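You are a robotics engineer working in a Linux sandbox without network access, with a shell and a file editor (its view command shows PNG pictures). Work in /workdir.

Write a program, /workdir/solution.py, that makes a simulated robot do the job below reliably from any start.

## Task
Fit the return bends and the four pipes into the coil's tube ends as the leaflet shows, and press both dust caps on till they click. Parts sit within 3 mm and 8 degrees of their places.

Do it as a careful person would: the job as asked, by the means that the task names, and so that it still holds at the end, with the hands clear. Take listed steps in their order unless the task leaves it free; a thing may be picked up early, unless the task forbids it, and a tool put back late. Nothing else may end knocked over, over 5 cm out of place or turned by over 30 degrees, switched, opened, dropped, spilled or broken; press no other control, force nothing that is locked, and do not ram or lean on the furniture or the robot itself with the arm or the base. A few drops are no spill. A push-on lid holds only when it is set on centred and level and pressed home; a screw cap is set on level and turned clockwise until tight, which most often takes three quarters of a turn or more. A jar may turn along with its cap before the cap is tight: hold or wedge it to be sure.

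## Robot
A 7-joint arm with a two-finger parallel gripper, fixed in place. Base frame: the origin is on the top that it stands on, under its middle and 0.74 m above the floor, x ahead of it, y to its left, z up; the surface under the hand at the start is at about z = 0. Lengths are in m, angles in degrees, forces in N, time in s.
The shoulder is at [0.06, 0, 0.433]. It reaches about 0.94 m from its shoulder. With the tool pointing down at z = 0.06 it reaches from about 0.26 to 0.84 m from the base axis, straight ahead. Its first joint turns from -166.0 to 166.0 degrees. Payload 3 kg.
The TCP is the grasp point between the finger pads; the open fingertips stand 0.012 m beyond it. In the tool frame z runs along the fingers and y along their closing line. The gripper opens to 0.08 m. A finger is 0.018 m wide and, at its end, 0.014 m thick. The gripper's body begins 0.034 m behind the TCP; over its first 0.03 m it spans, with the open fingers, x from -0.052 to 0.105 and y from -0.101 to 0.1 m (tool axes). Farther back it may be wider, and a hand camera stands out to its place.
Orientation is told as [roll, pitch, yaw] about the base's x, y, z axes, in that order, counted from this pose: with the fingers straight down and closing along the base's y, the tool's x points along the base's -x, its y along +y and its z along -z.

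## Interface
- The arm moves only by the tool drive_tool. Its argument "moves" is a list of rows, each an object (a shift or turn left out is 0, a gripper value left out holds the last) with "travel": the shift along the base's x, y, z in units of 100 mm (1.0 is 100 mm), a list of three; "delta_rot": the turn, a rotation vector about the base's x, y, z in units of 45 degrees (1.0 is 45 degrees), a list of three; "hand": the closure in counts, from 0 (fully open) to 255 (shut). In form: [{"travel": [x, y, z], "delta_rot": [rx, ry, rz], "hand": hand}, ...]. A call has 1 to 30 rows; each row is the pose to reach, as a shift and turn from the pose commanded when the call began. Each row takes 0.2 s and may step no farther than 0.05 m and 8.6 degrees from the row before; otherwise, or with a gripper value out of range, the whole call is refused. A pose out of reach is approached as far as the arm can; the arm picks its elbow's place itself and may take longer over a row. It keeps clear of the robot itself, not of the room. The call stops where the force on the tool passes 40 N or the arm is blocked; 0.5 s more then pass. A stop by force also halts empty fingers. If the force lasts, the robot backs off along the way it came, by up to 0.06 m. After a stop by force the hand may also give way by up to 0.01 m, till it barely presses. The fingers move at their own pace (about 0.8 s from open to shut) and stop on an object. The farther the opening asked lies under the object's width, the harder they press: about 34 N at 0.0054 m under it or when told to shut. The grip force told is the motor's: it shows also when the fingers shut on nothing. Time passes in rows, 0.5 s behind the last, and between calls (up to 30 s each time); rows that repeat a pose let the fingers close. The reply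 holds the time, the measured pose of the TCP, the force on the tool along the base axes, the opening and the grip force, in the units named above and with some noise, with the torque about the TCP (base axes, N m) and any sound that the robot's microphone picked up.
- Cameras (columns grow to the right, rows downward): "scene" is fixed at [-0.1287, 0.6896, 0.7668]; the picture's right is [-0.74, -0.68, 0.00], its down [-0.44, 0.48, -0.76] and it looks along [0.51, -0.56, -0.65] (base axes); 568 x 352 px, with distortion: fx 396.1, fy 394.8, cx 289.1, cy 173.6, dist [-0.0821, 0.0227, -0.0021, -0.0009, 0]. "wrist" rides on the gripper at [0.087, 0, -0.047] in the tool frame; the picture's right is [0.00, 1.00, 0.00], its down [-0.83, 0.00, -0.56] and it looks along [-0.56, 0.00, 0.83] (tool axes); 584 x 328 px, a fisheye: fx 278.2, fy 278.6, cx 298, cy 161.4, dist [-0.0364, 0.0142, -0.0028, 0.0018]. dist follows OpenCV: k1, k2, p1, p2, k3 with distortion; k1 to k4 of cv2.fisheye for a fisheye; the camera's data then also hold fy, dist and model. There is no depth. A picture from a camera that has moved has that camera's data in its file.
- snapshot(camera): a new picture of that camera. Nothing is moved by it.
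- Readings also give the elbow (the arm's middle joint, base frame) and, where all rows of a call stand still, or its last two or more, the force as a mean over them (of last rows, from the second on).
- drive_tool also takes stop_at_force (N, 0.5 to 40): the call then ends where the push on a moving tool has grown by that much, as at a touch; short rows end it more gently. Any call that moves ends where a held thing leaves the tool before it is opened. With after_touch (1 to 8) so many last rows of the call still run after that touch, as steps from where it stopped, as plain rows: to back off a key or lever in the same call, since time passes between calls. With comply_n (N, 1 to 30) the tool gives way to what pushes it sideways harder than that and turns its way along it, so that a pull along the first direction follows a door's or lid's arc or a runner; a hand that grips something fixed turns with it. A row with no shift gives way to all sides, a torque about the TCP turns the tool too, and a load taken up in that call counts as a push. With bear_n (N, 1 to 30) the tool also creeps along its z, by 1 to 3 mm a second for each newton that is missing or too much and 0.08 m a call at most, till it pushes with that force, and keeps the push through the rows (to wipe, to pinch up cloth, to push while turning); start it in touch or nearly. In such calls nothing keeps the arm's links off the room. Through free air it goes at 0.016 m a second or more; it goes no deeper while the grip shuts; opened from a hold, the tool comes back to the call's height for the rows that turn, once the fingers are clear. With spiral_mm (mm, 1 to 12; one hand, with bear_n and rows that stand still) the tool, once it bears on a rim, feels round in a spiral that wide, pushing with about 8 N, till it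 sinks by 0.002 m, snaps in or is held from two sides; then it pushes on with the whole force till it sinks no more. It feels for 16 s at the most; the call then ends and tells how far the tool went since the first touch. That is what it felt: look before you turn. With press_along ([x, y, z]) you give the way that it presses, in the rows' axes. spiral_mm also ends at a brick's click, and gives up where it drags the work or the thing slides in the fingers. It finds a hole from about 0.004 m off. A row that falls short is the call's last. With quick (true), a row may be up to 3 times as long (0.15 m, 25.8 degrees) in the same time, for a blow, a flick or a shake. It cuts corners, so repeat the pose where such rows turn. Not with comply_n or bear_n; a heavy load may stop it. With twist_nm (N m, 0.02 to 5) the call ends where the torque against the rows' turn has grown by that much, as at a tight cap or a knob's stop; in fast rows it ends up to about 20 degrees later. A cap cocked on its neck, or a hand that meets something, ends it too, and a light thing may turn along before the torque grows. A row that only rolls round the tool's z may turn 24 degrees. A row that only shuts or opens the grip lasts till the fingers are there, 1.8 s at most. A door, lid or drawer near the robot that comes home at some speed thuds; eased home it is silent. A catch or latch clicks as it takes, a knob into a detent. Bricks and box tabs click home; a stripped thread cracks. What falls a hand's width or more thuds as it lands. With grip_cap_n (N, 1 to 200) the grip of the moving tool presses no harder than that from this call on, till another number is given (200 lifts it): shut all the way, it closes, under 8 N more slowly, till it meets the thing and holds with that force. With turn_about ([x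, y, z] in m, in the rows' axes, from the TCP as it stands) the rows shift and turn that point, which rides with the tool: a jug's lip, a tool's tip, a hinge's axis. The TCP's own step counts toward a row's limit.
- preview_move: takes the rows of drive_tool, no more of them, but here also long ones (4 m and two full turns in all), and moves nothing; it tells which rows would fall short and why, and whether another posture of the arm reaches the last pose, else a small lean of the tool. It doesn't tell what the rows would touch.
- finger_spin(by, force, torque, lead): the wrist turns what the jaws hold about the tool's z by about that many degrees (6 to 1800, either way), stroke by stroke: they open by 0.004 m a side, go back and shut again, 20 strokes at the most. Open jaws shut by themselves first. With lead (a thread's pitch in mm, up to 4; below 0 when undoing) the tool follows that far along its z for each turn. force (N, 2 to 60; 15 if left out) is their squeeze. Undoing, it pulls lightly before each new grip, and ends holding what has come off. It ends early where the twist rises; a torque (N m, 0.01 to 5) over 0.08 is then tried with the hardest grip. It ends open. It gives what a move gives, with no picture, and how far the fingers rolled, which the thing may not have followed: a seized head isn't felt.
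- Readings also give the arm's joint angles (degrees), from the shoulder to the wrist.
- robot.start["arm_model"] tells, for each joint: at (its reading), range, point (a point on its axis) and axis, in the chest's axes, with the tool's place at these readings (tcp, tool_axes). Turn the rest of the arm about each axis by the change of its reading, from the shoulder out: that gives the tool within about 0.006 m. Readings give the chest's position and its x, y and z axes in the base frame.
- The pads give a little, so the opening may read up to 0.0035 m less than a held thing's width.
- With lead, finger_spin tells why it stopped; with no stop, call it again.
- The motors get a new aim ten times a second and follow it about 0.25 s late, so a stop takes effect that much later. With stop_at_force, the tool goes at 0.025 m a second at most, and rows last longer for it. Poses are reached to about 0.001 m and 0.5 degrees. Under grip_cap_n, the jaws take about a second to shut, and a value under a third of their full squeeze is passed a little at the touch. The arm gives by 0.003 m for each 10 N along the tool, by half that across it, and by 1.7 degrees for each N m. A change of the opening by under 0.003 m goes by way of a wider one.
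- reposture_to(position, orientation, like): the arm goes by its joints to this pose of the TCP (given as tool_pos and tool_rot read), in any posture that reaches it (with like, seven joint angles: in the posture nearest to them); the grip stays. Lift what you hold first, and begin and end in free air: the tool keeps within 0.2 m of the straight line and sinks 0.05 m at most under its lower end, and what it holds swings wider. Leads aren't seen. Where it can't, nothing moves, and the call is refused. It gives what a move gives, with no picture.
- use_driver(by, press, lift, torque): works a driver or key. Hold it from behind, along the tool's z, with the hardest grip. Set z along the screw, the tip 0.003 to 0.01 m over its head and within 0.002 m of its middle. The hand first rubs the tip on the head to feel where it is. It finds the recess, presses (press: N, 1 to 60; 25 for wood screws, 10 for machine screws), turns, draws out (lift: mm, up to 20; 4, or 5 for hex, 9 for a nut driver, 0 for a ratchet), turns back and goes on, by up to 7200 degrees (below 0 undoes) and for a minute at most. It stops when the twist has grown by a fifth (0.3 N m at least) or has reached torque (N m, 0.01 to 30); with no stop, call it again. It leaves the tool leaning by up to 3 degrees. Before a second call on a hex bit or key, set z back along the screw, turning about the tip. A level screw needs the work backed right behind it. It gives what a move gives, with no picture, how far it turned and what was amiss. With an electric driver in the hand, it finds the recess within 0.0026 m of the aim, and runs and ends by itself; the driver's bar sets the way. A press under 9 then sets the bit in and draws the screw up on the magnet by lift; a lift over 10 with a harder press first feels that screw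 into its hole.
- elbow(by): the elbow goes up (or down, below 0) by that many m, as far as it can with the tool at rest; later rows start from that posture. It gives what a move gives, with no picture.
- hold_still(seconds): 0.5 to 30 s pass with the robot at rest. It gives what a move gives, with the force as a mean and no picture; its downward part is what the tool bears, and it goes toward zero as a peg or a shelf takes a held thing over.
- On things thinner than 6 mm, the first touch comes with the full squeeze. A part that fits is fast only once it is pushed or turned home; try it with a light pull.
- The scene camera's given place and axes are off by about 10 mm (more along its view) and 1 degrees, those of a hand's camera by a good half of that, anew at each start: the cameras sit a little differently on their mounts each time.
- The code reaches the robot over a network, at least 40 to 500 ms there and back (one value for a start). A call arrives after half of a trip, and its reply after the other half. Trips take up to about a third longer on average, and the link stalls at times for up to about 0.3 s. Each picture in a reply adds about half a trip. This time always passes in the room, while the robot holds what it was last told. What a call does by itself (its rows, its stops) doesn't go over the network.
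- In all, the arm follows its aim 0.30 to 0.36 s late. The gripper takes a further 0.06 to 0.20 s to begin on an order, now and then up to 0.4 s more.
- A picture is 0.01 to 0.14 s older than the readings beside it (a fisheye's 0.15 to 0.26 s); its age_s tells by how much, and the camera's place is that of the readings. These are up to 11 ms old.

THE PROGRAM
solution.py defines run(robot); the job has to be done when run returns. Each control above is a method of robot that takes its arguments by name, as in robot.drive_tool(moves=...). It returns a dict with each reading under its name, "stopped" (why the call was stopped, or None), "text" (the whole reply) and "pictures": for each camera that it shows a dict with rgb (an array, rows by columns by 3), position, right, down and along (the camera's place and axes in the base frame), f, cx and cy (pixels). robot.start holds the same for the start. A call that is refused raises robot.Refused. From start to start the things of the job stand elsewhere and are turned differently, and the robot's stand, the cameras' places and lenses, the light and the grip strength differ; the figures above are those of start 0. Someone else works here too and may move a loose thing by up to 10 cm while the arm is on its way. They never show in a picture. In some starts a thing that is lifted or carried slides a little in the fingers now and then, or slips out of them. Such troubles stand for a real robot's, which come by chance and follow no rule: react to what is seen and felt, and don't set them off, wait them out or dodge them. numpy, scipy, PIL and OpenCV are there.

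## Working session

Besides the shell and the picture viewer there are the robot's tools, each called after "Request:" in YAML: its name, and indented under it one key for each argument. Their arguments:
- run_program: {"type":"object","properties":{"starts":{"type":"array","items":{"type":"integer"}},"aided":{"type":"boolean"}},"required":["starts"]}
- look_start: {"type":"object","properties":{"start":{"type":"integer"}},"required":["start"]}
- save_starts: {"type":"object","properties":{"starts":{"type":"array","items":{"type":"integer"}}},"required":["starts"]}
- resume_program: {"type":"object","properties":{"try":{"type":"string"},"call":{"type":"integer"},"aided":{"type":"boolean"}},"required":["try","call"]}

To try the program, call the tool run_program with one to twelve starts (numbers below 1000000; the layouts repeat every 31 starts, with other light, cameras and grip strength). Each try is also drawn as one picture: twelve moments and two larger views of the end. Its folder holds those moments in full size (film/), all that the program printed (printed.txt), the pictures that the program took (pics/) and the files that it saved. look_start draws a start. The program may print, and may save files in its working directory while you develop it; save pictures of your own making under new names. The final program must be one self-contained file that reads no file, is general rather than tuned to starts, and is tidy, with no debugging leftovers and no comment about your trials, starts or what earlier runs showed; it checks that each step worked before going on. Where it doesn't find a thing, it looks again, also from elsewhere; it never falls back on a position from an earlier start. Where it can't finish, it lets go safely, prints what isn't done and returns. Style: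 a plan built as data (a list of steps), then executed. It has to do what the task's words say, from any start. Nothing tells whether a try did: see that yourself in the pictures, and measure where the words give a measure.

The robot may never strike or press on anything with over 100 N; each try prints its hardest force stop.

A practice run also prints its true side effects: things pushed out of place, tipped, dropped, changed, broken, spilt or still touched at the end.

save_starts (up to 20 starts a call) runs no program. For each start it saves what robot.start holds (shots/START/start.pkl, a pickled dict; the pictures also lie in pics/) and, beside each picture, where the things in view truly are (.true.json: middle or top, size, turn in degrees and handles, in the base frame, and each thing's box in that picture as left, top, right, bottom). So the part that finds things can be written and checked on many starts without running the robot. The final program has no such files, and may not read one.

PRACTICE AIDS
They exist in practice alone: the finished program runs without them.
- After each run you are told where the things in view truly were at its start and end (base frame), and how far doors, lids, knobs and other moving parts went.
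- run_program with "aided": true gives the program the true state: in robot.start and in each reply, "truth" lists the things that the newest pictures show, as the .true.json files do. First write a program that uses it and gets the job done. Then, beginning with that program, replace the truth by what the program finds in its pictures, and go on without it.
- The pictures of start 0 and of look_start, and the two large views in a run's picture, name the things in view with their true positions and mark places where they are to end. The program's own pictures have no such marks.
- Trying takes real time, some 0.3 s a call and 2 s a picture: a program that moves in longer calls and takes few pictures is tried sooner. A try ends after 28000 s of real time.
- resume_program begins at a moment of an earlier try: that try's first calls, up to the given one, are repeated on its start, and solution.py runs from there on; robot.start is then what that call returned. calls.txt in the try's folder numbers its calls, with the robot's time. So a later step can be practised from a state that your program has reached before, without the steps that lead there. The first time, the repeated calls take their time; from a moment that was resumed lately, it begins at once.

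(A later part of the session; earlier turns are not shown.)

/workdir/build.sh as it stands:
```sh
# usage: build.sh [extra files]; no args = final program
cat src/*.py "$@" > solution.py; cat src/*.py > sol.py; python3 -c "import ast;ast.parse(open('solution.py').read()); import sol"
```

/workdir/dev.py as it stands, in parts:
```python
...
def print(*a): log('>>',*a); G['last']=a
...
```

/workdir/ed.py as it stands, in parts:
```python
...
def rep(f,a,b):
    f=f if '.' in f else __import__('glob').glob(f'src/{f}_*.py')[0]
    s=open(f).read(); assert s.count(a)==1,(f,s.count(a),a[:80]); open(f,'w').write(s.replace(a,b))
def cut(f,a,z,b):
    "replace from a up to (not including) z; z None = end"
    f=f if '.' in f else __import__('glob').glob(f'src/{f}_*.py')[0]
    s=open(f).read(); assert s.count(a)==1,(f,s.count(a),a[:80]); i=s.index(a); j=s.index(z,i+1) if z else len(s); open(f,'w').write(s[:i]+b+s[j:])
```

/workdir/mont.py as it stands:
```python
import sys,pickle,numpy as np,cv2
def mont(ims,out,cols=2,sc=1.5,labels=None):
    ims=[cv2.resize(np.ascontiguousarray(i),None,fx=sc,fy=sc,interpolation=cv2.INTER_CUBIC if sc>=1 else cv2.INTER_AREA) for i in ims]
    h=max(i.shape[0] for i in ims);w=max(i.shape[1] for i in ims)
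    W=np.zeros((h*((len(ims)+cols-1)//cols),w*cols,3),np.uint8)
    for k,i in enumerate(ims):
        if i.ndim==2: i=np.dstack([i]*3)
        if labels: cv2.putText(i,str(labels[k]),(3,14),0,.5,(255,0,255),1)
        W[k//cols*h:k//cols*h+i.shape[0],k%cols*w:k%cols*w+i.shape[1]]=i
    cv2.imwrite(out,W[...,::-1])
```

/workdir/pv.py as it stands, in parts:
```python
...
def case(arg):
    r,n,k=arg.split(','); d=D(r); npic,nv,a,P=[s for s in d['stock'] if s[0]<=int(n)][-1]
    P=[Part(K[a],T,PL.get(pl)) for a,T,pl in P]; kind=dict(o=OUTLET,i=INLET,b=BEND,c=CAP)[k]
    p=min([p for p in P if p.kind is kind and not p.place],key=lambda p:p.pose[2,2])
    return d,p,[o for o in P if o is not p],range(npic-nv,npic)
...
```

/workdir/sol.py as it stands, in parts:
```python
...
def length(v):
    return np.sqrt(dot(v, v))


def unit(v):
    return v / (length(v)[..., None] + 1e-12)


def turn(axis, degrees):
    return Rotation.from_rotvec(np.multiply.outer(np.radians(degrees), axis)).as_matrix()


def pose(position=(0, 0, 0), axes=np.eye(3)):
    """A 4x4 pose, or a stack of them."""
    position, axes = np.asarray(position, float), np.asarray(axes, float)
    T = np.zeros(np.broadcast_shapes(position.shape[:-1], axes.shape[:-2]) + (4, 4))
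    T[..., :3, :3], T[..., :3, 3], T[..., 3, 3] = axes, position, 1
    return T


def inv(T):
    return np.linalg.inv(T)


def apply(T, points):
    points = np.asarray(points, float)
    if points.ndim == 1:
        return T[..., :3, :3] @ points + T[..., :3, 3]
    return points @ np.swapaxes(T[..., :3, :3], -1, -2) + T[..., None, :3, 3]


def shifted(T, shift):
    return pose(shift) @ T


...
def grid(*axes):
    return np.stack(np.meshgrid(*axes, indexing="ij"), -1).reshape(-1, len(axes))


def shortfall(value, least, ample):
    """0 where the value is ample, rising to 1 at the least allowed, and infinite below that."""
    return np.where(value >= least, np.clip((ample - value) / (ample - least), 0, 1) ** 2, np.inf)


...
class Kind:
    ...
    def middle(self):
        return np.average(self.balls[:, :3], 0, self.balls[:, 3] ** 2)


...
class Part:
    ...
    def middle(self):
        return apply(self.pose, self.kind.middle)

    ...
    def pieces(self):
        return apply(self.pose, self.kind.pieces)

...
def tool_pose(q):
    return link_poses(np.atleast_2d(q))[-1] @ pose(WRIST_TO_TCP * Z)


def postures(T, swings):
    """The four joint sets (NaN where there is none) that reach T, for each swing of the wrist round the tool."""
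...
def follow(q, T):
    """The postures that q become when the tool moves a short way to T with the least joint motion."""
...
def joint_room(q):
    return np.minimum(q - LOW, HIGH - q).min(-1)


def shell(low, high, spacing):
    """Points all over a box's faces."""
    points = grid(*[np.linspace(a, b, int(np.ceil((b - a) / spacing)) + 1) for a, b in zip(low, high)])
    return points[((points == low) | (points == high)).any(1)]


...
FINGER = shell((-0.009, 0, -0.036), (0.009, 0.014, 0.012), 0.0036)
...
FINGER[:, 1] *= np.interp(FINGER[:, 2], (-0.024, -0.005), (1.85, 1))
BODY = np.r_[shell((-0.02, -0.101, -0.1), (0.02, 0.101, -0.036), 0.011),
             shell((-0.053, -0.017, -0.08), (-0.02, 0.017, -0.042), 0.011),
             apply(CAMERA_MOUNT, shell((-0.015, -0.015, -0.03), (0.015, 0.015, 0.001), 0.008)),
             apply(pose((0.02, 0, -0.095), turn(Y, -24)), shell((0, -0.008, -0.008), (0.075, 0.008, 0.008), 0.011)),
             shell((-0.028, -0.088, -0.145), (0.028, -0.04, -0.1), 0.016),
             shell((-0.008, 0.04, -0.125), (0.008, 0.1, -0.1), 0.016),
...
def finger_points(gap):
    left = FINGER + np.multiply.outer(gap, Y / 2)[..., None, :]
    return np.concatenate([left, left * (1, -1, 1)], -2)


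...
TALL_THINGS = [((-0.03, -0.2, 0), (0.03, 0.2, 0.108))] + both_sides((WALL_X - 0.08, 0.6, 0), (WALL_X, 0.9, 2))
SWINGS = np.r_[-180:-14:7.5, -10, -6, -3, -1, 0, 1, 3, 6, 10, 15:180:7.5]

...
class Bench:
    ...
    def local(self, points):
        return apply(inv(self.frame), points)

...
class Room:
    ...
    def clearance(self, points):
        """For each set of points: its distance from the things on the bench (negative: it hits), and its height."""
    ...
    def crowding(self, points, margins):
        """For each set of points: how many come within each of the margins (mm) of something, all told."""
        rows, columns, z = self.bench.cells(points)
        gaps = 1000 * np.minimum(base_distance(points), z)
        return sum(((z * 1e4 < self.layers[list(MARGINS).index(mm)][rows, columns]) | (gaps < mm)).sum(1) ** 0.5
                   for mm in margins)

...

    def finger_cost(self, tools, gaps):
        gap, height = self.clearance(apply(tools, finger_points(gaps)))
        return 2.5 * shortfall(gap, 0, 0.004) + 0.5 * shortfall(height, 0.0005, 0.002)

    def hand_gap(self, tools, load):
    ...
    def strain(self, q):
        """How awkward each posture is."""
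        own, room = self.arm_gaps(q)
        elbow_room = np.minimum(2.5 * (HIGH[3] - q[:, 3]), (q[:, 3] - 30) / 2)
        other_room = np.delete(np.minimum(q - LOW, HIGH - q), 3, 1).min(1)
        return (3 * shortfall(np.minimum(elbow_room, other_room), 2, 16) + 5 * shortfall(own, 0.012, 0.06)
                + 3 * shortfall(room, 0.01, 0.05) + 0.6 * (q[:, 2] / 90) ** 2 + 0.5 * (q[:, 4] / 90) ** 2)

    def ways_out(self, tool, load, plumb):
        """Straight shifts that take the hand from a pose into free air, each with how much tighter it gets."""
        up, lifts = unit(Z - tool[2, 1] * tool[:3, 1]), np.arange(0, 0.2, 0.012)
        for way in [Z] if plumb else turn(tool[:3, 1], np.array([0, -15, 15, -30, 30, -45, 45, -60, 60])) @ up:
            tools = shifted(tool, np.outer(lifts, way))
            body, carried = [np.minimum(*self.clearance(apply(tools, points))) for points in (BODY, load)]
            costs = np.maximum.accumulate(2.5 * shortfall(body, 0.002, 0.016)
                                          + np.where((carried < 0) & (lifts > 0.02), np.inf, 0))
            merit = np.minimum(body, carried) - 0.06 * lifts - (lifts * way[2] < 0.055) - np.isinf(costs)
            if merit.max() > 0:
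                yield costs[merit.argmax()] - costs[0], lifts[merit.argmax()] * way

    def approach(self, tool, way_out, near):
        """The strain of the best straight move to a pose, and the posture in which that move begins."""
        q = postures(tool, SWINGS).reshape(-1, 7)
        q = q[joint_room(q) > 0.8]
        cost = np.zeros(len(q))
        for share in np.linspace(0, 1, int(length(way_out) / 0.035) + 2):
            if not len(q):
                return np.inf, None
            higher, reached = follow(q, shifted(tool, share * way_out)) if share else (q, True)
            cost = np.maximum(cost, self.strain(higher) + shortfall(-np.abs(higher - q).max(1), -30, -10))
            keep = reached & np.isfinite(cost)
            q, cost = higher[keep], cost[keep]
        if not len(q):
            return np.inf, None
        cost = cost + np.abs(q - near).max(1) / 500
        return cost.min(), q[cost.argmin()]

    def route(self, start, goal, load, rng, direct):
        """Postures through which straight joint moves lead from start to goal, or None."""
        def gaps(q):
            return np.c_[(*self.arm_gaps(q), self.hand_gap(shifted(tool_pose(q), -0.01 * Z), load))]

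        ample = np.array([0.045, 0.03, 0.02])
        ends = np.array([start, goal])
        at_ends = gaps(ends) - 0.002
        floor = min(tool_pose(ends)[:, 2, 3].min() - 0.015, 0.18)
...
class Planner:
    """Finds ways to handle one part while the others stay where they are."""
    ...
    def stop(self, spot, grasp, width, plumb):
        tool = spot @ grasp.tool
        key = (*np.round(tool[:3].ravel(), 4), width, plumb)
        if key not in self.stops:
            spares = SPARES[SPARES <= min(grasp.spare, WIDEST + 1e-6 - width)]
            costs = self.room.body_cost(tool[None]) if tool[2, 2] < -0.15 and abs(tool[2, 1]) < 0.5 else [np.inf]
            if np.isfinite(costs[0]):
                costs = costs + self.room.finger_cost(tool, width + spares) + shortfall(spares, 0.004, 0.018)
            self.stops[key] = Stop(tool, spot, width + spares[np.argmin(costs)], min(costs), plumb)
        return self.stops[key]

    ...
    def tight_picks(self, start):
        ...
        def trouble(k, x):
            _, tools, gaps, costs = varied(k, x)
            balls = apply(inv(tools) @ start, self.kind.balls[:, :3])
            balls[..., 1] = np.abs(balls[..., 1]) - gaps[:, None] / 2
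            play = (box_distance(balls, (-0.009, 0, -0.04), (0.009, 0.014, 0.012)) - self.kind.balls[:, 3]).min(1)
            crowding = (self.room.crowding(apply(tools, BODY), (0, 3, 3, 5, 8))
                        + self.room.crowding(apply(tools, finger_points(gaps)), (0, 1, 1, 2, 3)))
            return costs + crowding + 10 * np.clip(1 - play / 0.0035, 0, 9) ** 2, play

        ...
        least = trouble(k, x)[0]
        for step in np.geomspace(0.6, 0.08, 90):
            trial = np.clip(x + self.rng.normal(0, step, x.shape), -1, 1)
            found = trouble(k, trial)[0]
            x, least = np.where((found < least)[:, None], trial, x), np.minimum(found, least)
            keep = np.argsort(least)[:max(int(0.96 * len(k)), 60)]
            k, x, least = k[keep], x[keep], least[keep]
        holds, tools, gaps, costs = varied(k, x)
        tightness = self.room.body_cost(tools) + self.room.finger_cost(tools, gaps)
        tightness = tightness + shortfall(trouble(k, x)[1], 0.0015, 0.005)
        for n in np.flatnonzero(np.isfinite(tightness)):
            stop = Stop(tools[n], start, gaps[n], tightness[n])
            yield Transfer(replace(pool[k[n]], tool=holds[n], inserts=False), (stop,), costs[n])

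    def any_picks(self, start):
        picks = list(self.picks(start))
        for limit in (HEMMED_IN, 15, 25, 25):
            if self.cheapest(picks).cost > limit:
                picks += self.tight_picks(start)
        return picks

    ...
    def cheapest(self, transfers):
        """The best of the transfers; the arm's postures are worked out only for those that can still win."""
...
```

```bash
cd /workdir; V=1 W=190 python3 brief.py 25_39 | grep -v REFUSED | awk '/slipped/{f=1} f' | head -50
```

```text
c147 p27 >> the bend slipped out of the fingers
c167 p33 == across 2 [.024 .04 .061] t89 cost 18.7 1.0 .2 w53 [4 11 19] tilt63 DETOUR [-.08 -.45 .01] t90
c180 p34 >> the fingers did not get hold of the bend
c199 p40 == across 2 [.019 .04 .062] t89 cost 13.6 1.9 .3 w53 [-0 8 15] tilt81 DETOUR [-.08 -.45 .01] t90
c212 p41 >> the fingers did not get hold of the bend
c234 p47 == across 2 [.018 .041 .061] t89 cost 14.8 2.8 .2 w53 [2 9 18] tilt72 DETOUR [-.08 -.45 .01] t90
c245 p48 >> the fingers did not get hold of the bend
c266 p54 == across 2 [.018 .041 .062] t90 cost 15.1 2.9 .4 w53 [1 9 16] tilt95 DETOUR [-.1 -.46 .01] t90
c276 p55 >> the fingers did not get hold of the bend
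c297 p61 == across 2 [.018 .04 .062] t89 cost 13.8 2.8 .1 w53 [3 4 18] tilt82 DETOUR [-.08 -.45 .01] t90
c308 p62   row 1: the force on the tool passed its limit at 40 N (the readings are from after the stop)[-.1 1.1 1.5] [16.0 26.1 2.4 163.3 -6.1 4.6 -32.4]
c310 p62 >> the fingers did not get hold of the bend
c330 p68 == across 2 [.018 .04 .062] t90 cost 14.7 3.8 .2 w53 [2 4 14] tilt97 DETOUR [-.1 -.46 .01] t90
c338 p69   row 2: the force on the tool passed its limit at 40 N (the readings are from after the stop)[.4 -.4 4.1] [56.4 30.6 -27.1 165.3 -17.6 -2.5 98.8]
c340 p69 >> the fingers did not get hold of the bend
c359 p75 == across 2 [.018 .04 .062] t89 cost 14.8 4.7 .2 w53 [1 5 14] tilt90 DETOUR [-.1 -.46 .01] t90
c369 p76   row 2: the force on the tool passed its limit at 47 N (the readings are from after the stop)[3.2 -2.1 -19.5] [21.3 28.1 -12.8 160.1 -65.0 -.7 -56.6]
c370 p76   row 1: the force on the tool passed its limit at 40 N (the readings are from after the stop)[.0 -.7 .0] [28.9 28.7 -20.3 160.5 -67.1 -4.0 -48.1]
c371 p76 >> the fingers did not get hold of the bend
c393 p82 == across 2 [.018 .04 .061] t90 cost 14.8 2.1 .3 w53 [2 5 13] tilt101 DETOUR [-.08 -.45 .01] t90
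c400 p83   row 2: the force on the tool passed its limit at 40 N (the readings are from after the stop)[-2.1 -.5 1.0] [65.0 35.2 -14.2 162.9 52.9 -7.8 -130.5]
c402 p83 >> the fingers did not get hold of the bend
c422 p89 == across 2 [.018 .039 .061] t89 cost 14.8 4.3 .2 w53 [1 8 15] tilt85 DETOUR [-.1 -.46 .01] t90
c430 p90   row 2: the force on the tool passed its limit at 40 N (the readings are from after the stop)[4.3 -1.5 -24.7] [27.0 27.1 5.5 159.2 72.0 3.0 12.3]
c431 p90   row 1: the force on the tool passed its limit at 40 N (the readings are from after the stop)[.7 .1 -.7] [25.7 27.2 6.8 159.0 74.3 2.2 10.9]
c432 p90   row 2: TOUCH[-1.5 -.8 1.7]
c432 p90 >> the fingers did not get hold of the bend
c434 p90  reposture_to the force on the tool passed its limit at 61 N (the readings are from after the stop)[-.4 -.7 .3] [28.9 24.2 2.4 161.0 66.0 6.2 15.1]
c434 p90 !posture [28 20 2 155 58 14 17] [28.9 24.2 2.4 161.0 66.0 6.2 15.1]
c434 p90 !route [29.0 24.0 2.0 161.0 66.0 6.0 15.0] [37.0 12.0 -27.0 145.0 4.0 65.0 -14.0]
c435 p90   row 1: TOUCH[.1 -.1 -1.2]
c436 p90  reposture_to the force on the tool passed its limit at 43 N (the readings are from after the stop)[1.0 .5 .6] [28.9 23.6 1.4 161.2 62.7 8.3 14.3]
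c436 p90 !posture [31 17 -5 152 43 27 9] [28.9 23.6 1.4 161.2 62.7 8.3 14.3]
c437 p90  reposture_to the force on the tool passed its limit at 42 N (the readings are from after the stop)[-2.4 -1.6 -.6] [28.1 23.4 1.4 160.9 62.0 9.8 13.0]
c437 p90 !posture [26 15 1 148 43 26 14] [28.1 23.4 1.4 160.9 62.0 9.8 13.0]
c437 p90 >> the arm found no way
c438 p90  reposture_to the force on the tool passed its limit at 44 N (the readings are from after the stop)[-2.4 -1.6 .8] [26.5 23.2 2.1 160.6 61.5 11.1 9.6]
c438 p90 !posture [18 7 0 139 25 46 -32] [26.5 23.2 2.1 160.6 61.5 11.1 9.6]
c439 p90  reposture_to the force on the tool passed its limit at 42 N (the readings are from after the stop)[-1.4 -2.1 .3] [25.7 22.8 2.0 160.6 59.9 12.9 7.2]
c439 p90 !posture [21 15 1 150 42 30 -12] [25.7 22.8 2.0 160.6 59.9 12.9 7.2]
c440 p90  reposture_to the force on the tool passed its limit at 40 N (the readings are from after the stop)[-2.1 -2.5 .9] [25.1 22.7 2.1 160.6 59.5 13.6 6.1]
c441 p90  reposture_to the force on the tool passed its limit at 54 N (the readings are from after the stop)[-3.3 -1.2 .4] [24.4 22.4 2.1 160.6 58.2 14.9 3.9]
c441 p90 !posture [20 14 1 149 40 33 -15] [24.4 22.4 2.1 160.6 58.2 14.9 3.9]
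c441 p90 >> the arm found no way
c441 p90 == across 2 [-.085 .407 .023] t0 cost .4 .1 1.6 w44 [0 1 26] tilt10
c442 p90  reposture_to the force on the tool passed its limit at 53 N (the readings are from after the stop)[-1.4 -3.6 .3] [25.1 22.4 1.7 160.7 56.5 15.0 4.6]
c442 p90 !posture [45 16 3 137 23 35 26] [25.1 22.4 1.7 160.7 56.5 15.0 4.6]
c443 p90  reposture_to the force on the tool passed its limit at 43 N (the readings are from after the stop)[-1.0 -3.6 -.5] [25.5 22.3 1.3 160.8 55.4 15.4 5.2]
c443 p90 !posture [35 18 2 146 35 28 16] [25.5 22.3 1.3 160.8 55.4 15.4 5.2]
c444 p90  reposture_to the force on the tool passed its limit at 42 N (the readings are from after the stop)[-3.1 -2.1 .3] [26.3 22.4 .6 160.7 53.7 15.7 6.3]
```

```bash
cd /workdir; python3 pv.py 25_39,33,b 25_39,54,b 25_43,73,b 25_43,80,b; sed -n 172,182p runs/025_start39/calls.txt | cut -c1-260; sed -n 305,311p runs/025_start39/calls.txt | cut -c1-260
```

```text
25_39,33,b [ 0.2175 -0.1835  0.0066] [-0.91 -0.42  0.  ] [] m0.95
25_39,54,b [ 0.2175 -0.1835  0.0066] [-0.91 -0.42  0.  ] [] m0.92
25_43,73,b [0.3635 0.7134 0.0148] [-0.97  0.21 -0.1 ] [] m0.96
25_43,80,b [0.3745 0.7078 0.0145] [-0.74  0.66 -0.15] [] m0.97
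172 384.9 s snapshot
173 388.2 s drive_tool
174 389.6 s drive_tool
175 391.0 s drive_tool
176 394.0 s drive_tool
177 395.3 s drive_tool
178 401.5 s drive_tool
179 404.1 s drive_tool
180 408.0 s drive_tool
181 409.8 s drive_tool
182 412.5 s reposture_to
305 688.9 s drive_tool
306 690.3 s drive_tool
307 691.7 s drive_tool
308 693.0 s drive_tool
309 694.6 s drive_tool
310 698.5 s drive_tool
311 700.1 s drive_tool
```

View /workdir/pics/c.png

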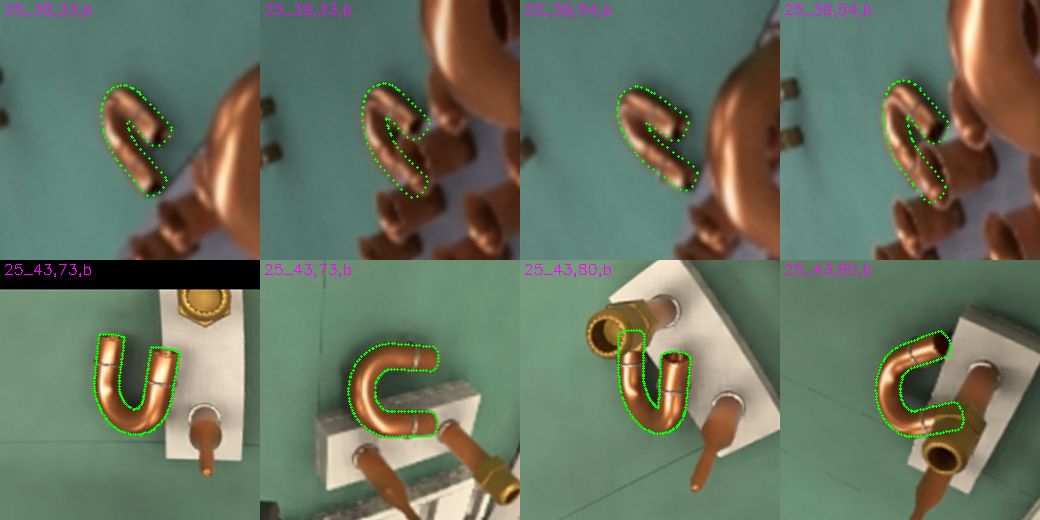

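```bash
cd /workdir; cat > t1.py <<'E'
from pv import *
d,p,O,I=case('25_43,80,b'); b=d['cam'].bench
Q={c:(n,k,q) for c,n,k,l,q,t in d['Q']}
for rng_ in (range(579,588),range(613,619),range(680,685)):
  for c in rng_:
    if c not in Q: continue
    n,k,q=Q[c]; T=tool_pose(np.array(q))[0]
    out=[]
    for o in [p]+O:
        if length(o.middle-T[:3,3])<.15:
            L=apply(inv(T),o.pieces.reshape(-1,3)); top=L[np.argmin(L[:,2])]
            out.append((o.kind.name[:6],(top*1e3).round().tolist(),round(1e3*length(L[:,None]-BODY).min())))
    print(c,n,k,b.local(T[:3,3]).round(4),(inv(b.frame)@T)[:3,2].round(2),(inv(b.frame)@T)[:3,1].round(2),out)
print(b.local(p.spine).round(3))
E
python3 t1.py; ls runs/025_start43/pics | head -3
```

```text
579 reposture_to 0 [0.0594 0.4145 0.1092] [ 0.25 -0.07 -0.97] [ 0.38 -0.91  0.16] [('return', [-21.0, -2.0, 80.0], 116), ('thin i', [-29.0, 23.0, 26.0], 63), ('outlet', [11.0, 37.0, 46.0], 82)]
581 drive_tool 2 [0.0595 0.4149 0.1093] [ 0.25 -0.07 -0.97] [ 0.38 -0.91  0.16] [('return', [-21.0, -2.0, 80.0], 116), ('thin i', [-29.0, 23.0, 26.0], 63), ('outlet', [10.0, 38.0, 46.0], 82)]
583 drive_tool 5 [0.0633 0.4051 0.0512] [ 0.25 -0.07 -0.97] [ 0.38 -0.91  0.16] [('return', [-9.0, -3.0, 22.0], 58), ('thin i', [-17.0, 22.0, -32.0], 6), ('outlet', [22.0, 37.0, -12.0], 24)]
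584 drive_tool 2 [0.0633 0.4061 0.051 ] [ 0.24 -0.06 -0.97] [ 0.39 -0.91  0.16] [('return', [-8.0, 3.0, 22.0], 58), ('thin i', [-18.0, 23.0, -32.0], 5), ('outlet', [22.0, 38.0, -12.0], 24)]
585 drive_tool 10 [0.0639 0.4059 0.0475] [ 0.24 -0.07 -0.97] [ 0.39 -0.91  0.16] [('return', [-7.0, 3.0, 19.0], 55), ('thin i', [-17.0, 23.0, -35.0], 3), ('outlet', [22.0, 38.0, -16.0], 20)]
586 drive_tool 2 [0.0636 0.4062 0.0473] [ 0.24 -0.06 -0.97] [ 0.39 -0.91  0.16] [('return', [-7.0, 4.0, 18.0], 55), ('thin i', [-17.0, 23.0, -36.0], 3), ('outlet', [22.0, 38.0, -16.0], 20)]
587 drive_tool 5 [0.0592 0.4137 0.1076] [ 0.25 -0.07 -0.97] [ 0.38 -0.91  0.16] [('return', [-20.0, -3.0, 78.0], 114), ('thin i', [-28.0, 22.0, 25.0], 61), ('outlet', [11.0, 37.0, 44.0], 80)]
614 drive_tool 2 [0.0589 0.4158 0.1095] [ 0.23 -0.09 -0.97] [-0.34  0.93 -0.16] [('return', [19.0, 1.0, 81.0], 117), ('thin i', [27.0, -25.0, 28.0], 64), ('outlet', [-13.0, -38.0, 46.0], 82)]
616 drive_tool 5 [0.0622 0.406  0.0499] [ 0.23 -0.09 -0.97] [-0.36  0.92 -0.17] [('return', [8.0, 1.0, 21.0], 58), ('thin i', [17.0, -24.0, -32.0], 5), ('outlet', [-23.0, -38.0, -13.0], 23)]
617 drive_tool 10 [0.0632 0.4067 0.0476] [ 0.23 -0.09 -0.97] [-0.37  0.92 -0.17] [('return', [8.0, 1.0, 19.0], 55), ('thin i', [17.0, -25.0, -34.0], 3), ('outlet', [-23.0, -39.0, -15.0], 21)]
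618 drive_tool 2 [0.0625 0.4056 0.0469] [ 0.23 -0.09 -0.97] [-0.37  0.92 -0.17] [('return', [7.0, 1.0, 18.0], 55), ('thin i', [16.0, -24.0, -35.0], 4), ('outlet', [-24.0, -38.0, -16.0], 20)]
681 drive_tool 5 [0.0637 0.4074 0.0527] [ 0.26 -0.08 -0.96] [-0.35  0.92 -0.17] [('return', [11.0, 1.0, 24.0], 60), ('thin i', [18.0, -25.0, -30.0], 6), ('outlet', [-22.0, -38.0, -10.0], 26)]
682 drive_tool 2 [0.0642 0.4071 0.0518] [ 0.26 -0.07 -0.96] [-0.36  0.92 -0.17] [('return', [11.0, 1.0, 23.0], 59), ('thin i', [18.0, -24.0, -31.0], 6), ('outlet', [-21.0, -38.0, -11.0], 25)]
683 drive_tool 2 [0.0641 0.4067 0.0517] [ 0.26 -0.07 -0.96] [-0.36  0.92 -0.17] [('return', [11.0, 2.0, 22.0], 59), ('thin i', [18.0, -24.0, -31.0], 6), ('outlet', [-21.0, -38.0, -11.0], 25)]
684 drive_tool 10 [0.0657 0.4061 0.0473] [ 0.26 -0.08 -0.96] [-0.36  0.92 -0.17] [('return', [11.0, 2.0, 18.0], 54), ('thin i', [18.0, -23.0, -36.0], 3), ('outlet', [-21.0, -37.0, -15.0], 21)]
[[0.077 0.388 0.025]
 [0.073 0.392 0.024]
 [0.068 0.396 0.024]
 [0.097 0.406 0.008]
 [0.092 0.41  0.007]
 [0.088 0.414 0.006]
 [0.065 0.399 0.023]
 [0.061 0.404 0.021]
 [0.059 0.409 0.019]
 [0.06  0.414 0.015]
 [0.063 0.418 0.012]
 [0.067 0.421 0.009]
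 [0.073 0.422 0.007]
 [0.079 0.42  0.005]
 [0.084 0.417 0.006]]
000_scene.json
000_scene.png
000_wrist.json
```

```bash
cd /workdir; cp -r src src_025; cat ed.py; sed -n 1,90p src/a_geom.py; grep -h "slipped out" runs/0{19,25}_*/log.txt | wc -l; grep -c "slipped out" runs/0{19,25}_*/log.txt | tr '\n' ' ' | sed 's/runs.//g;s/.log.txt//g'; grep -h "left the tool" runs/0{19,25}_*/log.txt | awk '{print $5}' | sort | uniq -c
```

```text
import sys
def rep(f,a,b):
    f=f if '.' in f else __import__('glob').glob(f'src/{f}_*.py')[0]
    s=open(f).read(); assert s.count(a)==1,(f,s.count(a),a[:80]); open(f,'w').write(s.replace(a,b))
def cut(f,a,z,b):
    "replace from a up to (not including) z; z None = end"
    f=f if '.' in f else __import__('glob').glob(f'src/{f}_*.py')[0]
    s=open(f).read(); assert s.count(a)==1,(f,s.count(a),a[:80]); i=s.index(a); j=s.index(z,i+1) if z else len(s); open(f,'w').write(s[:i]+b+s[j:])
"""Pipes a coil: ten return bends, four pipes and two dust caps, in the leaflet's order."""
from dataclasses import dataclass, field, replace

import cv2
import numpy as np
from scipy import ndimage
from scipy.sparse.csgraph import dijkstra
from scipy.spatial.transform import Rotation

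# ---------------------------------------------------------------- poses

X, Y, Z = np.eye(3)
DOWN = np.diag([-1.0, 1.0, -1.0])


def dot(a, b):
    return np.einsum("...i,...i", a, b)


def length(v):
    return np.sqrt(dot(v, v))


def unit(v):
    return v / (length(v)[..., None] + 1e-12)


def turn(axis, degrees):
    return Rotation.from_rotvec(np.multiply.outer(np.radians(degrees), axis)).as_matrix()


def pose(position=(0, 0, 0), axes=np.eye(3)):
    """A 4x4 pose, or a stack of them."""
    position, axes = np.asarray(position, float), np.asarray(axes, float)
    T = np.zeros(np.broadcast_shapes(position.shape[:-1], axes.shape[:-2]) + (4, 4))
    T[..., :3, :3], T[..., :3, 3], T[..., 3, 3] = axes, position, 1
    return T


def inv(T):
    return np.linalg.inv(T)


def apply(T, points):
    points = np.asarray(points, float)
    if points.ndim == 1:
        return T[..., :3, :3] @ points + T[..., :3, 3]
    return points @ np.swapaxes(T[..., :3, :3], -1, -2) + T[..., None, :3, 3]


def shifted(T, shift):
    return pose(shift) @ T


def nudged(T, change):
    """T moved in its own axes by a shift and a rotation vector."""
    return T @ pose(change[..., :3], Rotation.from_rotvec(change[..., 3:]).as_matrix())


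def rotvec(A, B):
    """The turn from pose A to pose B about the base axes, in degrees."""
    return Rotation.from_matrix(B[..., :3, :3] @ np.swapaxes(A[..., :3, :3], -1, -2)).as_rotvec(degrees=True)


def apart(A, B):
    return length(A[..., :3, 3] - B[..., :3, 3]), length(rotvec(A, B))


def between(A, B, shares):
    shares = np.asarray(shares, float)[:, None]
    spin = Rotation.from_rotvec(shares * rotvec(A, B), degrees=True).as_matrix()
    return pose(A[:3, 3] + shares * (B[:3, 3] - A[:3, 3]), spin @ A[:3, :3])


def angle(a, b):
    return np.degrees(np.arccos(np.clip(dot(unit(a), unit(b)), -1, 1)))


def heading(v):
    return np.degrees(np.arctan2(v[..., 1], v[..., 0]))


def grid(*axes):
    return np.stack(np.meshgrid(*axes, indexing="ij"), -1).reshape(-1, len(axes))


def shortfall(value, least, ample):
    """0 where the value is ample, rising to 1 at the least allowed, and infinite below that."""
    return np.where(value >= least, np.clip((ample - value) / (ample - least), 0, 1) ** 2, np.inf)

11
019_start36:2 019_start38:0 019_start41:0 019_start42:0 019_start44:0 019_start49:0 019_start53:0 019_start57:0 025_start37:0 025_start39:1 025_start43:1 025_start45:1 025_start55:3 025_start58:2 025_start59:1 025_start60:0 025_start61:0 025_start63:0       4 drive_tool
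      6 reposture_to
```

```bash
cd /workdir; cat > e1.py <<'E'
from ed import *
# hand model fine enough for the inlet tips
rep('c','''    """Points all over a box's faces."""
    points = grid(*[np.linspace(a, b, int(np.ceil((b - a) / spacing)) + 1) for a, b in zip(low, high)])
    return points[((points == low) | (points == high)).any(1)]''','''    """Points all over a box's faces, except for the one that looks towards the wrist."""
    counts = np.ceil(np.subtract(high, low) / spacing).astype(int) + 1
    points = grid(*map(np.linspace, low, high, counts))
    return points[(points == low)[:, :2].any(1) | (points == high).any(1)]''')
rep('c','''(0.02, 0.101, -0.036), 0.011),''','''(0.02, 0.101, -0.036), (0.007, 0.007, 0.011)),''')
rep('c','''(-0.02, 0.017, -0.042), 0.011),''','''(-0.02, 0.017, -0.042), (0.007, 0.007, 0.013)),''')
# ways out
cut('d','    def ways_out(','    def route(','''    def ways_out(self, tool, load, plumb):
        """Runs of shifts that take the hand from a pose into free air, each with how much tighter it gets."""
        up, lifts = unit(Z - tool[2, 1] * tool[:3, 1]), np.arange(0, 0.2, LEAD / 2)
        upright = np.minimum(lifts, LEAD * plumb)
        for way in turn(tool[:3, 1], np.array([0, -15, 15, -30, 30, -45, 45, -60, 60])) @ up:
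            shifts = np.outer(upright, Z) + np.outer(lifts - upright, way)
            body, carried = [np.minimum(*self.clearance(apply(shifted(tool, shifts), points))) for points in (BODY, load)]
            costs = np.maximum.accumulate(2.5 * shortfall(body, 0.002, 0.016)
                                          + np.where((carried < 0) & (lifts > 0.02), np.inf, 0))
            merit = np.minimum(body, carried) - 0.06 * lifts - (shifts[:, 2] < 0.055) - np.isinf(costs)
            if merit.max() > 0:
                yield costs[merit.argmax()] - costs[0], shifts[:merit.argmax() + 1]

    def approach(self, tool, way_out, near):
        """The strain of the best move to a pose along a way, and the posture in which that move begins."""
        q = postures(tool, SWINGS).reshape(-1, 7)
        q = q[joint_room(q) > 0.8]
        cost = np.zeros(len(q))
        for shift in [*way_out[:-1:2], way_out[-1]]:
            if not len(q):
                return np.inf, None
            higher, reached = follow(q, shifted(tool, shift)) if shift.any() else (q, True)
            cost = np.maximum(cost, self.strain(higher) + shortfall(-np.abs(higher - q).max(1), -30, -10))
            keep = reached & np.isfinite(cost)
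            q, cost = higher[keep], cost[keep]
        if not len(q):
            return np.inf, None
        cost = cost + np.abs(q - near).max(1) / 500
        return cost.min(), q[cost.argmin()]

''')
rep('d','''SWINGS = ''','''LEAD = 0.028  # the last, slow stretch of the hand's way to a part or a place
SWINGS = ''')
rep('d','''    def finger_cost(self, tools, gaps):
        gap, height = self.clearance(apply(tools, finger_points(gaps)))
        return 2.5 * shortfall(gap, 0, 0.004) + 0.5 * shortfall(height, 0.0005, 0.002)
''','''    def finger_cost(self, tools, gaps, widths):
        """How tight it is for fingers that come with these gaps and shut to these widths."""
        gap, height = self.clearance(apply(tools, finger_points(gaps)))
        shut = np.minimum(*self.clearance(apply(tools, finger_points(widths))))
        return 2.5 * shortfall(gap, 0, 0.004) + 0.5 * shortfall(height, 0.0005, 0.002) + np.where(shut < 0, np.inf, 0)
''')
rep('h','''self.room.finger_cost(tool, width + spares) +''','''self.room.finger_cost(tool, width + spares, [width]) +''')
rep('h','''self.room.finger_cost(tools, gaps)''','''self.room.finger_cost(tools, gaps, widths[k])''')
rep('h','''                        + self.room.crowding(apply(tools, finger_points(gaps)), (0, 1, 1, 2, 3)))''','''                        + self.room.crowding(apply(tools, finger_points(gaps)), (0, 1, 1, 2, 3))
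                        + self.room.crowding(apply(tools, finger_points(widths[k])), (0, 0, 1)))''')
E
python3 e1.py; sh build.sh dev.py; python3 - <<'E'
import re
s=open('/workdir/pv.py').read()
s=s.replace("key=lambda p:p.pose[2,2])","key=lambda p:p.pose[2,2]-5*p.middle[2])")
open('/workdir/pv.py','w').write(s)
E
cat > t2.py <<'E'
from pv import *
print(len(BODY),len(FINGER))
for a in sys.argv[1:]:
    d,p,O,I=case(a); b=d['cam'].bench
    print(a,b.local(p.spine)[[0,3,10]].round(3).tolist())
    for seed in range(3):
        t=time.time()
        pl=Planner(b,p.kind,O,np.array([0,0,0,130,0,40,0.]),[],np.random.default_rng(seed))
        P=pl.any_picks(p.pose); r=pl.cheapest(P)
        if r.stops:
            s=r.stops[0]; T=inv(b.frame)@s.tool
            print(len(P),'%.1f %.1f'%(r.surcharge,s.cost),'w',r.grasp.width,'gap %.3f'%s.gap,(r.grasp.tool[:3,3]*1e3).round(),T[:3,3].round(3),T[:3,2].round(2),T[:3,1].round(2),'%.1fs'%(time.time()-t))
        else: print(len(P),'none','%.1fs'%(time.time()-t))
E
python3 t2.py 25_39,33,b 25_39,54,b 25_43,73,b 25_43,80,b;  python3 pv.py 25_39,33,b 25_39,54,b
```

```text
1111 282
25_39,33,b [[0.005, 0.056, 0.061], [0.006, 0.024, 0.061], [0.039, 0.041, 0.062]]
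15 11.0 1.5 w 0.053 gap 0.080 [ 4. 12. 20.] [0.023 0.042 0.073] [-0.6  -0.28 -0.75] [-0.7   0.64  0.32] 3.9s
14 11.2 0.8 w 0.053 gap 0.080 [ 5. 12. 20.] [0.023 0.042 0.073] [-0.61 -0.29 -0.74] [-0.71  0.62  0.34] 3.9s
14 11.2 0.8 w 0.053 gap 0.079 [ 4. 12. 20.] [0.023 0.042 0.073] [-0.61 -0.3  -0.73] [-0.7   0.63  0.33] 3.8s
25_39,54,b [[0.0, 0.056, 0.062], [0.001, 0.025, 0.062], [0.033, 0.041, 0.062]]
3 10.3 1.7 w 0.044 gap 0.072 [ 5. 11. 22.] [0.021 0.046 0.072] [-0.24 -0.41 -0.88] [-0.94 -0.13  0.32] 3.8s
7 11.3 1.7 w 0.044 gap 0.074 [ 5. 12. 22.] [0.022 0.046 0.073] [-0.24 -0.43 -0.87] [-0.94 -0.13  0.32] 3.6s
2 10.4 2.5 w 0.044 gap 0.074 [ 6. 12. 22.] [0.021 0.047 0.073] [-0.2  -0.45 -0.87] [-0.95 -0.14  0.29] 3.6s
25_43,73,b [[0.076, 0.397, 0.024], [0.083, 0.423, 0.008], [0.048, 0.417, 0.013]]
74 8.4 3.6 w 0.044 gap 0.061 [ 4.  6. 22.] [0.061 0.414 0.022] [ 0.09 -0.03 -1.  ] [-1.   -0.04 -0.09] 4.1s
134 7.4 3.2 w 0.044 gap 0.074 [ 3.  7. 22.] [0.061 0.414 0.022] [ 0.11 -0.04 -0.99] [-0.99 -0.03 -0.11] 7.2s
134 8.2 3.4 w 0.044 gap 0.073 [ 5. 10. 22.] [0.061 0.414 0.026] [ 0.08 -0.03 -1.  ] [-1.   -0.03 -0.08] 7.5s
25_43,80,b [[0.077, 0.388, 0.025], [0.097, 0.406, 0.008], [0.063, 0.418, 0.012]]
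138 none 13.3s
143 none 12.7s
132 none 13.3s
25_39,33,b [0.3226 0.0903 0.062 ] [1.   0.02 0.01] [] m0.94
25_39,54,b [0.3174 0.0906 0.0623] [1. 0. 0.] [] m0.94
```

View /workdir/pics/c.png

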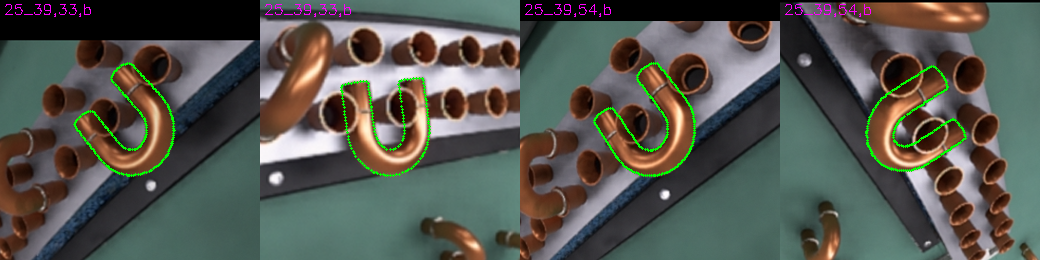

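```bash
cd /workdir; cat dev_x.py | head -40; cat hard.py; cat mc.py; cat off.py
```

```text
np.set_printoptions(precision=4,suppress=True,linewidth=200)
def run(robot):
    arm=Arm(robot); n=[0]
    def see(tag):
        arm.wait(); r=robot.snapshot(camera='wrist'); cv2.imwrite('x%d.png'%n[0],np.asarray(r['pictures']['wrist']['rgb'])[...,::-1]); n[0]+=1
        t=min(r['truth'],key=lambda t:length(arm.tool[:3,3]-t['centre']))
        print(tag,arm.tool[:3,3],arm.tool[:3,0].round(2),'rel',((t['centre']-arm.tool[:3,3])*1e3).round(1),t['yaw'],t['tilt'],arm.gap)
    see('start')
    T0=arm.tool
    def st(tag,r=None): print(tag,((arm.tool[:3,3]-T0[:3,3])*1e3).round(1),rotvec(T0,arm.tool).round(1),arm.gap,arm.squeeze,r and (r['stopped'],r['contact_force'],r['torque'],r['time_s']))
    arm.lower(.018,10); st('lower')
    for k in range(2):
        r=robot.drive_tool(moves=[{}]*12,bear_n=8,comply_n=1,press_along=[0,0,-1]); arm.note(r); arm.aim=arm.tool; st('comply',r)
    see('B')
    arm.line(shifted(arm.tool,.018*Z)); arm.ease_to(T0,.002*Z); see('again')
    arm.lower(.018,10); st('lower')
    r=robot.drive_tool(moves=[{'hand':255}]*4,grip_cap_n=3); arm.note(r); st('loose',r)
    arm.lower(.018+arm.tool[2,3]-T0[2,3],10); st('lower'); see('A')
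    arm.grip(.05); see('open')
from wide import *
def show(b,t):
    if not t.stops: return 'NONE'
    s=t.stops[-1]; return 'cost %.1f s%.1f %s w%.0f -> %s t%d'%(t.cost,t.surcharge,[round(float(x.cost),1) for x in t.stops],t.grasp.width*1e3,b.local(s.spot[:3,3]).round(2),angle(s.spot[:3,2],Z))
if __name__=='__main__':
  for h in H[int(sys.argv[1])::2]:
    b,parts,p=get(*h); t=time.time()
    pl=Planner(b,p.kind,[o for o in parts if o.kind in(OUTLET,INLET)],near,[],rng); pk=pl.any_picks(p.pose); t1=time.time()-t
    c=pl.cheapest(pk); goal=b.frame@[P for P in TUBE_PLACES+CAP_PLACES if P.kind is p.kind][-1].pose
    print(h[0],len(pk),'pick %.1f'%c.cost,c.stops and rotvec(pose(),inv(c.stops[0].tool)@p.pose@c.grasp.tool).round(),show(b,pl.detour(pk,p.middle,goal)),'%.0fs %.0fs'%(t1,time.time()-t),flush=True)
# Monte Carlo of dropped parts resting against something: mc.py seed n
from off import *
near=np.array([0,0,0,130,0,50,0.])
def make(n):
    rng=np.random.default_rng(n); i=int(rng.integers(31)); b,parts=layout(i); kind=KINDS[[0,0,1,2,3][n%5]]
    ks=[k for k,pl in enumerate(PLACES) if pl.kind is kind]; k=rng.choice(ks)
    O=[Part(pl.kind,b.frame@pl.pose,pl) for pl in PLACES[:k]]+[p for p in parts if KINDS.index(p.kind)>KINDS.index(kind)]
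    room=Room(b,O); src=rng.choice([p for p in parts if p.kind is kind]).middle
    def free(T):
        P=apply(T,kind.pieces.reshape(-1,3)); return (room.height(P)<=P[:,2]+.0003).all() and length((P-SHOULDER+(.06,0,0))[:,:2]).min()>.1
    while True:
        c=src+rng.uniform()*(apply(b.frame,PLACES[k].pose[:3,3])-src)+rng.normal(0,.05,3); c[2]=0
        T=pose(c,turn(Z,rng.uniform(0,360)))@kind.rests[rng.integers(3) if kind is CAP else 1]
        if free(T): break
    w=turn(Z,rng.uniform(0,360))@X*.001
    for _ in range(int(rng.exponential(20 if kind is BEND else 50))):
        if free(shifted(T,w)): T=shifted(T,w)
    return i,b,Part(kind,T),O
if __name__=='__main__':
  N=0
  for n in eval(sys.argv[1]):
    i,b,p,O=make(n); pl=Planner(b,p.kind,O,near,[],np.random.default_rng(0)); c=pl.cheapest(pl.any_picks(p.pose)); N+=1
    if c.cost>14: print(n,'L%d'%i,p.kind.name[-9:],b.local(p.middle)[:2].round(3),'base',p.middle[:2].round(2),'%.0f'%c.cost,flush=True)
  print('of',N)
# offline layouts from truth
from dl import *
import lay
K={k.name:k for k in KINDS}
def layout(i):
    T=lay.things(i); o,R,L,b=lay.frame(T); F=pose((*o,0),turn(Z,heading(R[0])))@pose((-.05,0,0))
    foot=np.full(MAP_SIZE[1],.398); ys=MAP_CORNER[1]+np.arange(MAP_SIZE[1])/1000
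    parts=[Part(k,F@pose(h)) for k,h in STAND_HOLES]
    for t in T:
        c=np.array(t['centre']); l=apply(inv(F),c)
        if t['name'] in('leaflet','circuit chart'): foot[np.abs(ys-l[1])<max(t['size'][:2])/2+.01]=.175
        if t['name']=='dust cap': parts.append(Part(CAP,pose((*c[:2],0),F[:3,:3])))
        if t['name']=='return bend':
            C=[pose(c,turn(Z,t['yaw'])@turn(X if t['tilt']>40 else Y,s*t['tilt']))@pose(-.022*Z) for s in(1,-1)]
            rm=Room(Bench(F),[])
            C.sort(key=lambda T:np.maximum(rm.height(apply(T,BEND.pieces.reshape(-1,3)))-apply(T,BEND.pieces.reshape(-1,3))[:,2],0).sum())
            parts.append(Part(BEND,C[0]))
    bare=apply(F,grid(np.arange(-.25,.12,.004),np.arange(-.55,.55,.004),[0])); l=apply(inv(F),bare)
    bare=bare[(np.min([box_distance(l,*b) for b in FIXTURES],0)>.05)&(box_distance(bare,*PEDESTAL)>.05)]
    return Bench(F,foot,bare),parts
if __name__=='__main__':
  for i in map(int,sys.argv[1:]):
    b,parts=layout(i); near=np.array([0,0,0,130,0,50,0.]); t=time.time(); out=[]
    P=TUBE_PLACES+CAP_PLACES
    def late(p):
        k=max(j for j,pl in enumerate(P) if pl.kind is p.kind)
        return min(Planner(b,p.kind,[Part(pl.kind,b.frame@pl.pose) for pl in P[:k]]+[o for o in parts if KINDS.index(o.kind)>KINDS.index(p.kind)],near).transfer(p.pose,b.frame@P[k].pose).cost,15)
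    L={p:late(p) for p in parts}
    for pl in P:
        goal=b.frame@pl.pose; loose=[p for p in parts if p.kind is pl.kind and not p.place]
        if not loose: out.append('-'); parts.append(Part(pl.kind,goal,pl)); continue
        C=[(Planner(b,p.kind,[o for o in parts if o is not p],near).transfer(p.pose,goal),p) for p in loose]
        tr,p=min(C,key=lambda c:c[0].cost-1.2*L[c[1]])
        s='%.1f'%tr.cost
        if tr.cost>6:
            s+='(%s t%d r%.2f'%(b.local(p.middle)[:2].round(2),angle(p.pose[:3,2],Z),length((p.middle-SHOULDER)[:2]))
            if tr.stops: s+=' s%.1f %.1f %.1f'%(tr.surcharge,*[x.cost for x in tr.stops])
            else: s+=' detour %.1f'%Planner(b,p.kind,[o for o in parts if o is not p],near).detour(p.pose,goal).cost
            s+=')'
        out.append(s); p.pose,p.place=goal,pl
    print(i,'%ds'%(time.time()-t),*out,flush=True)
```

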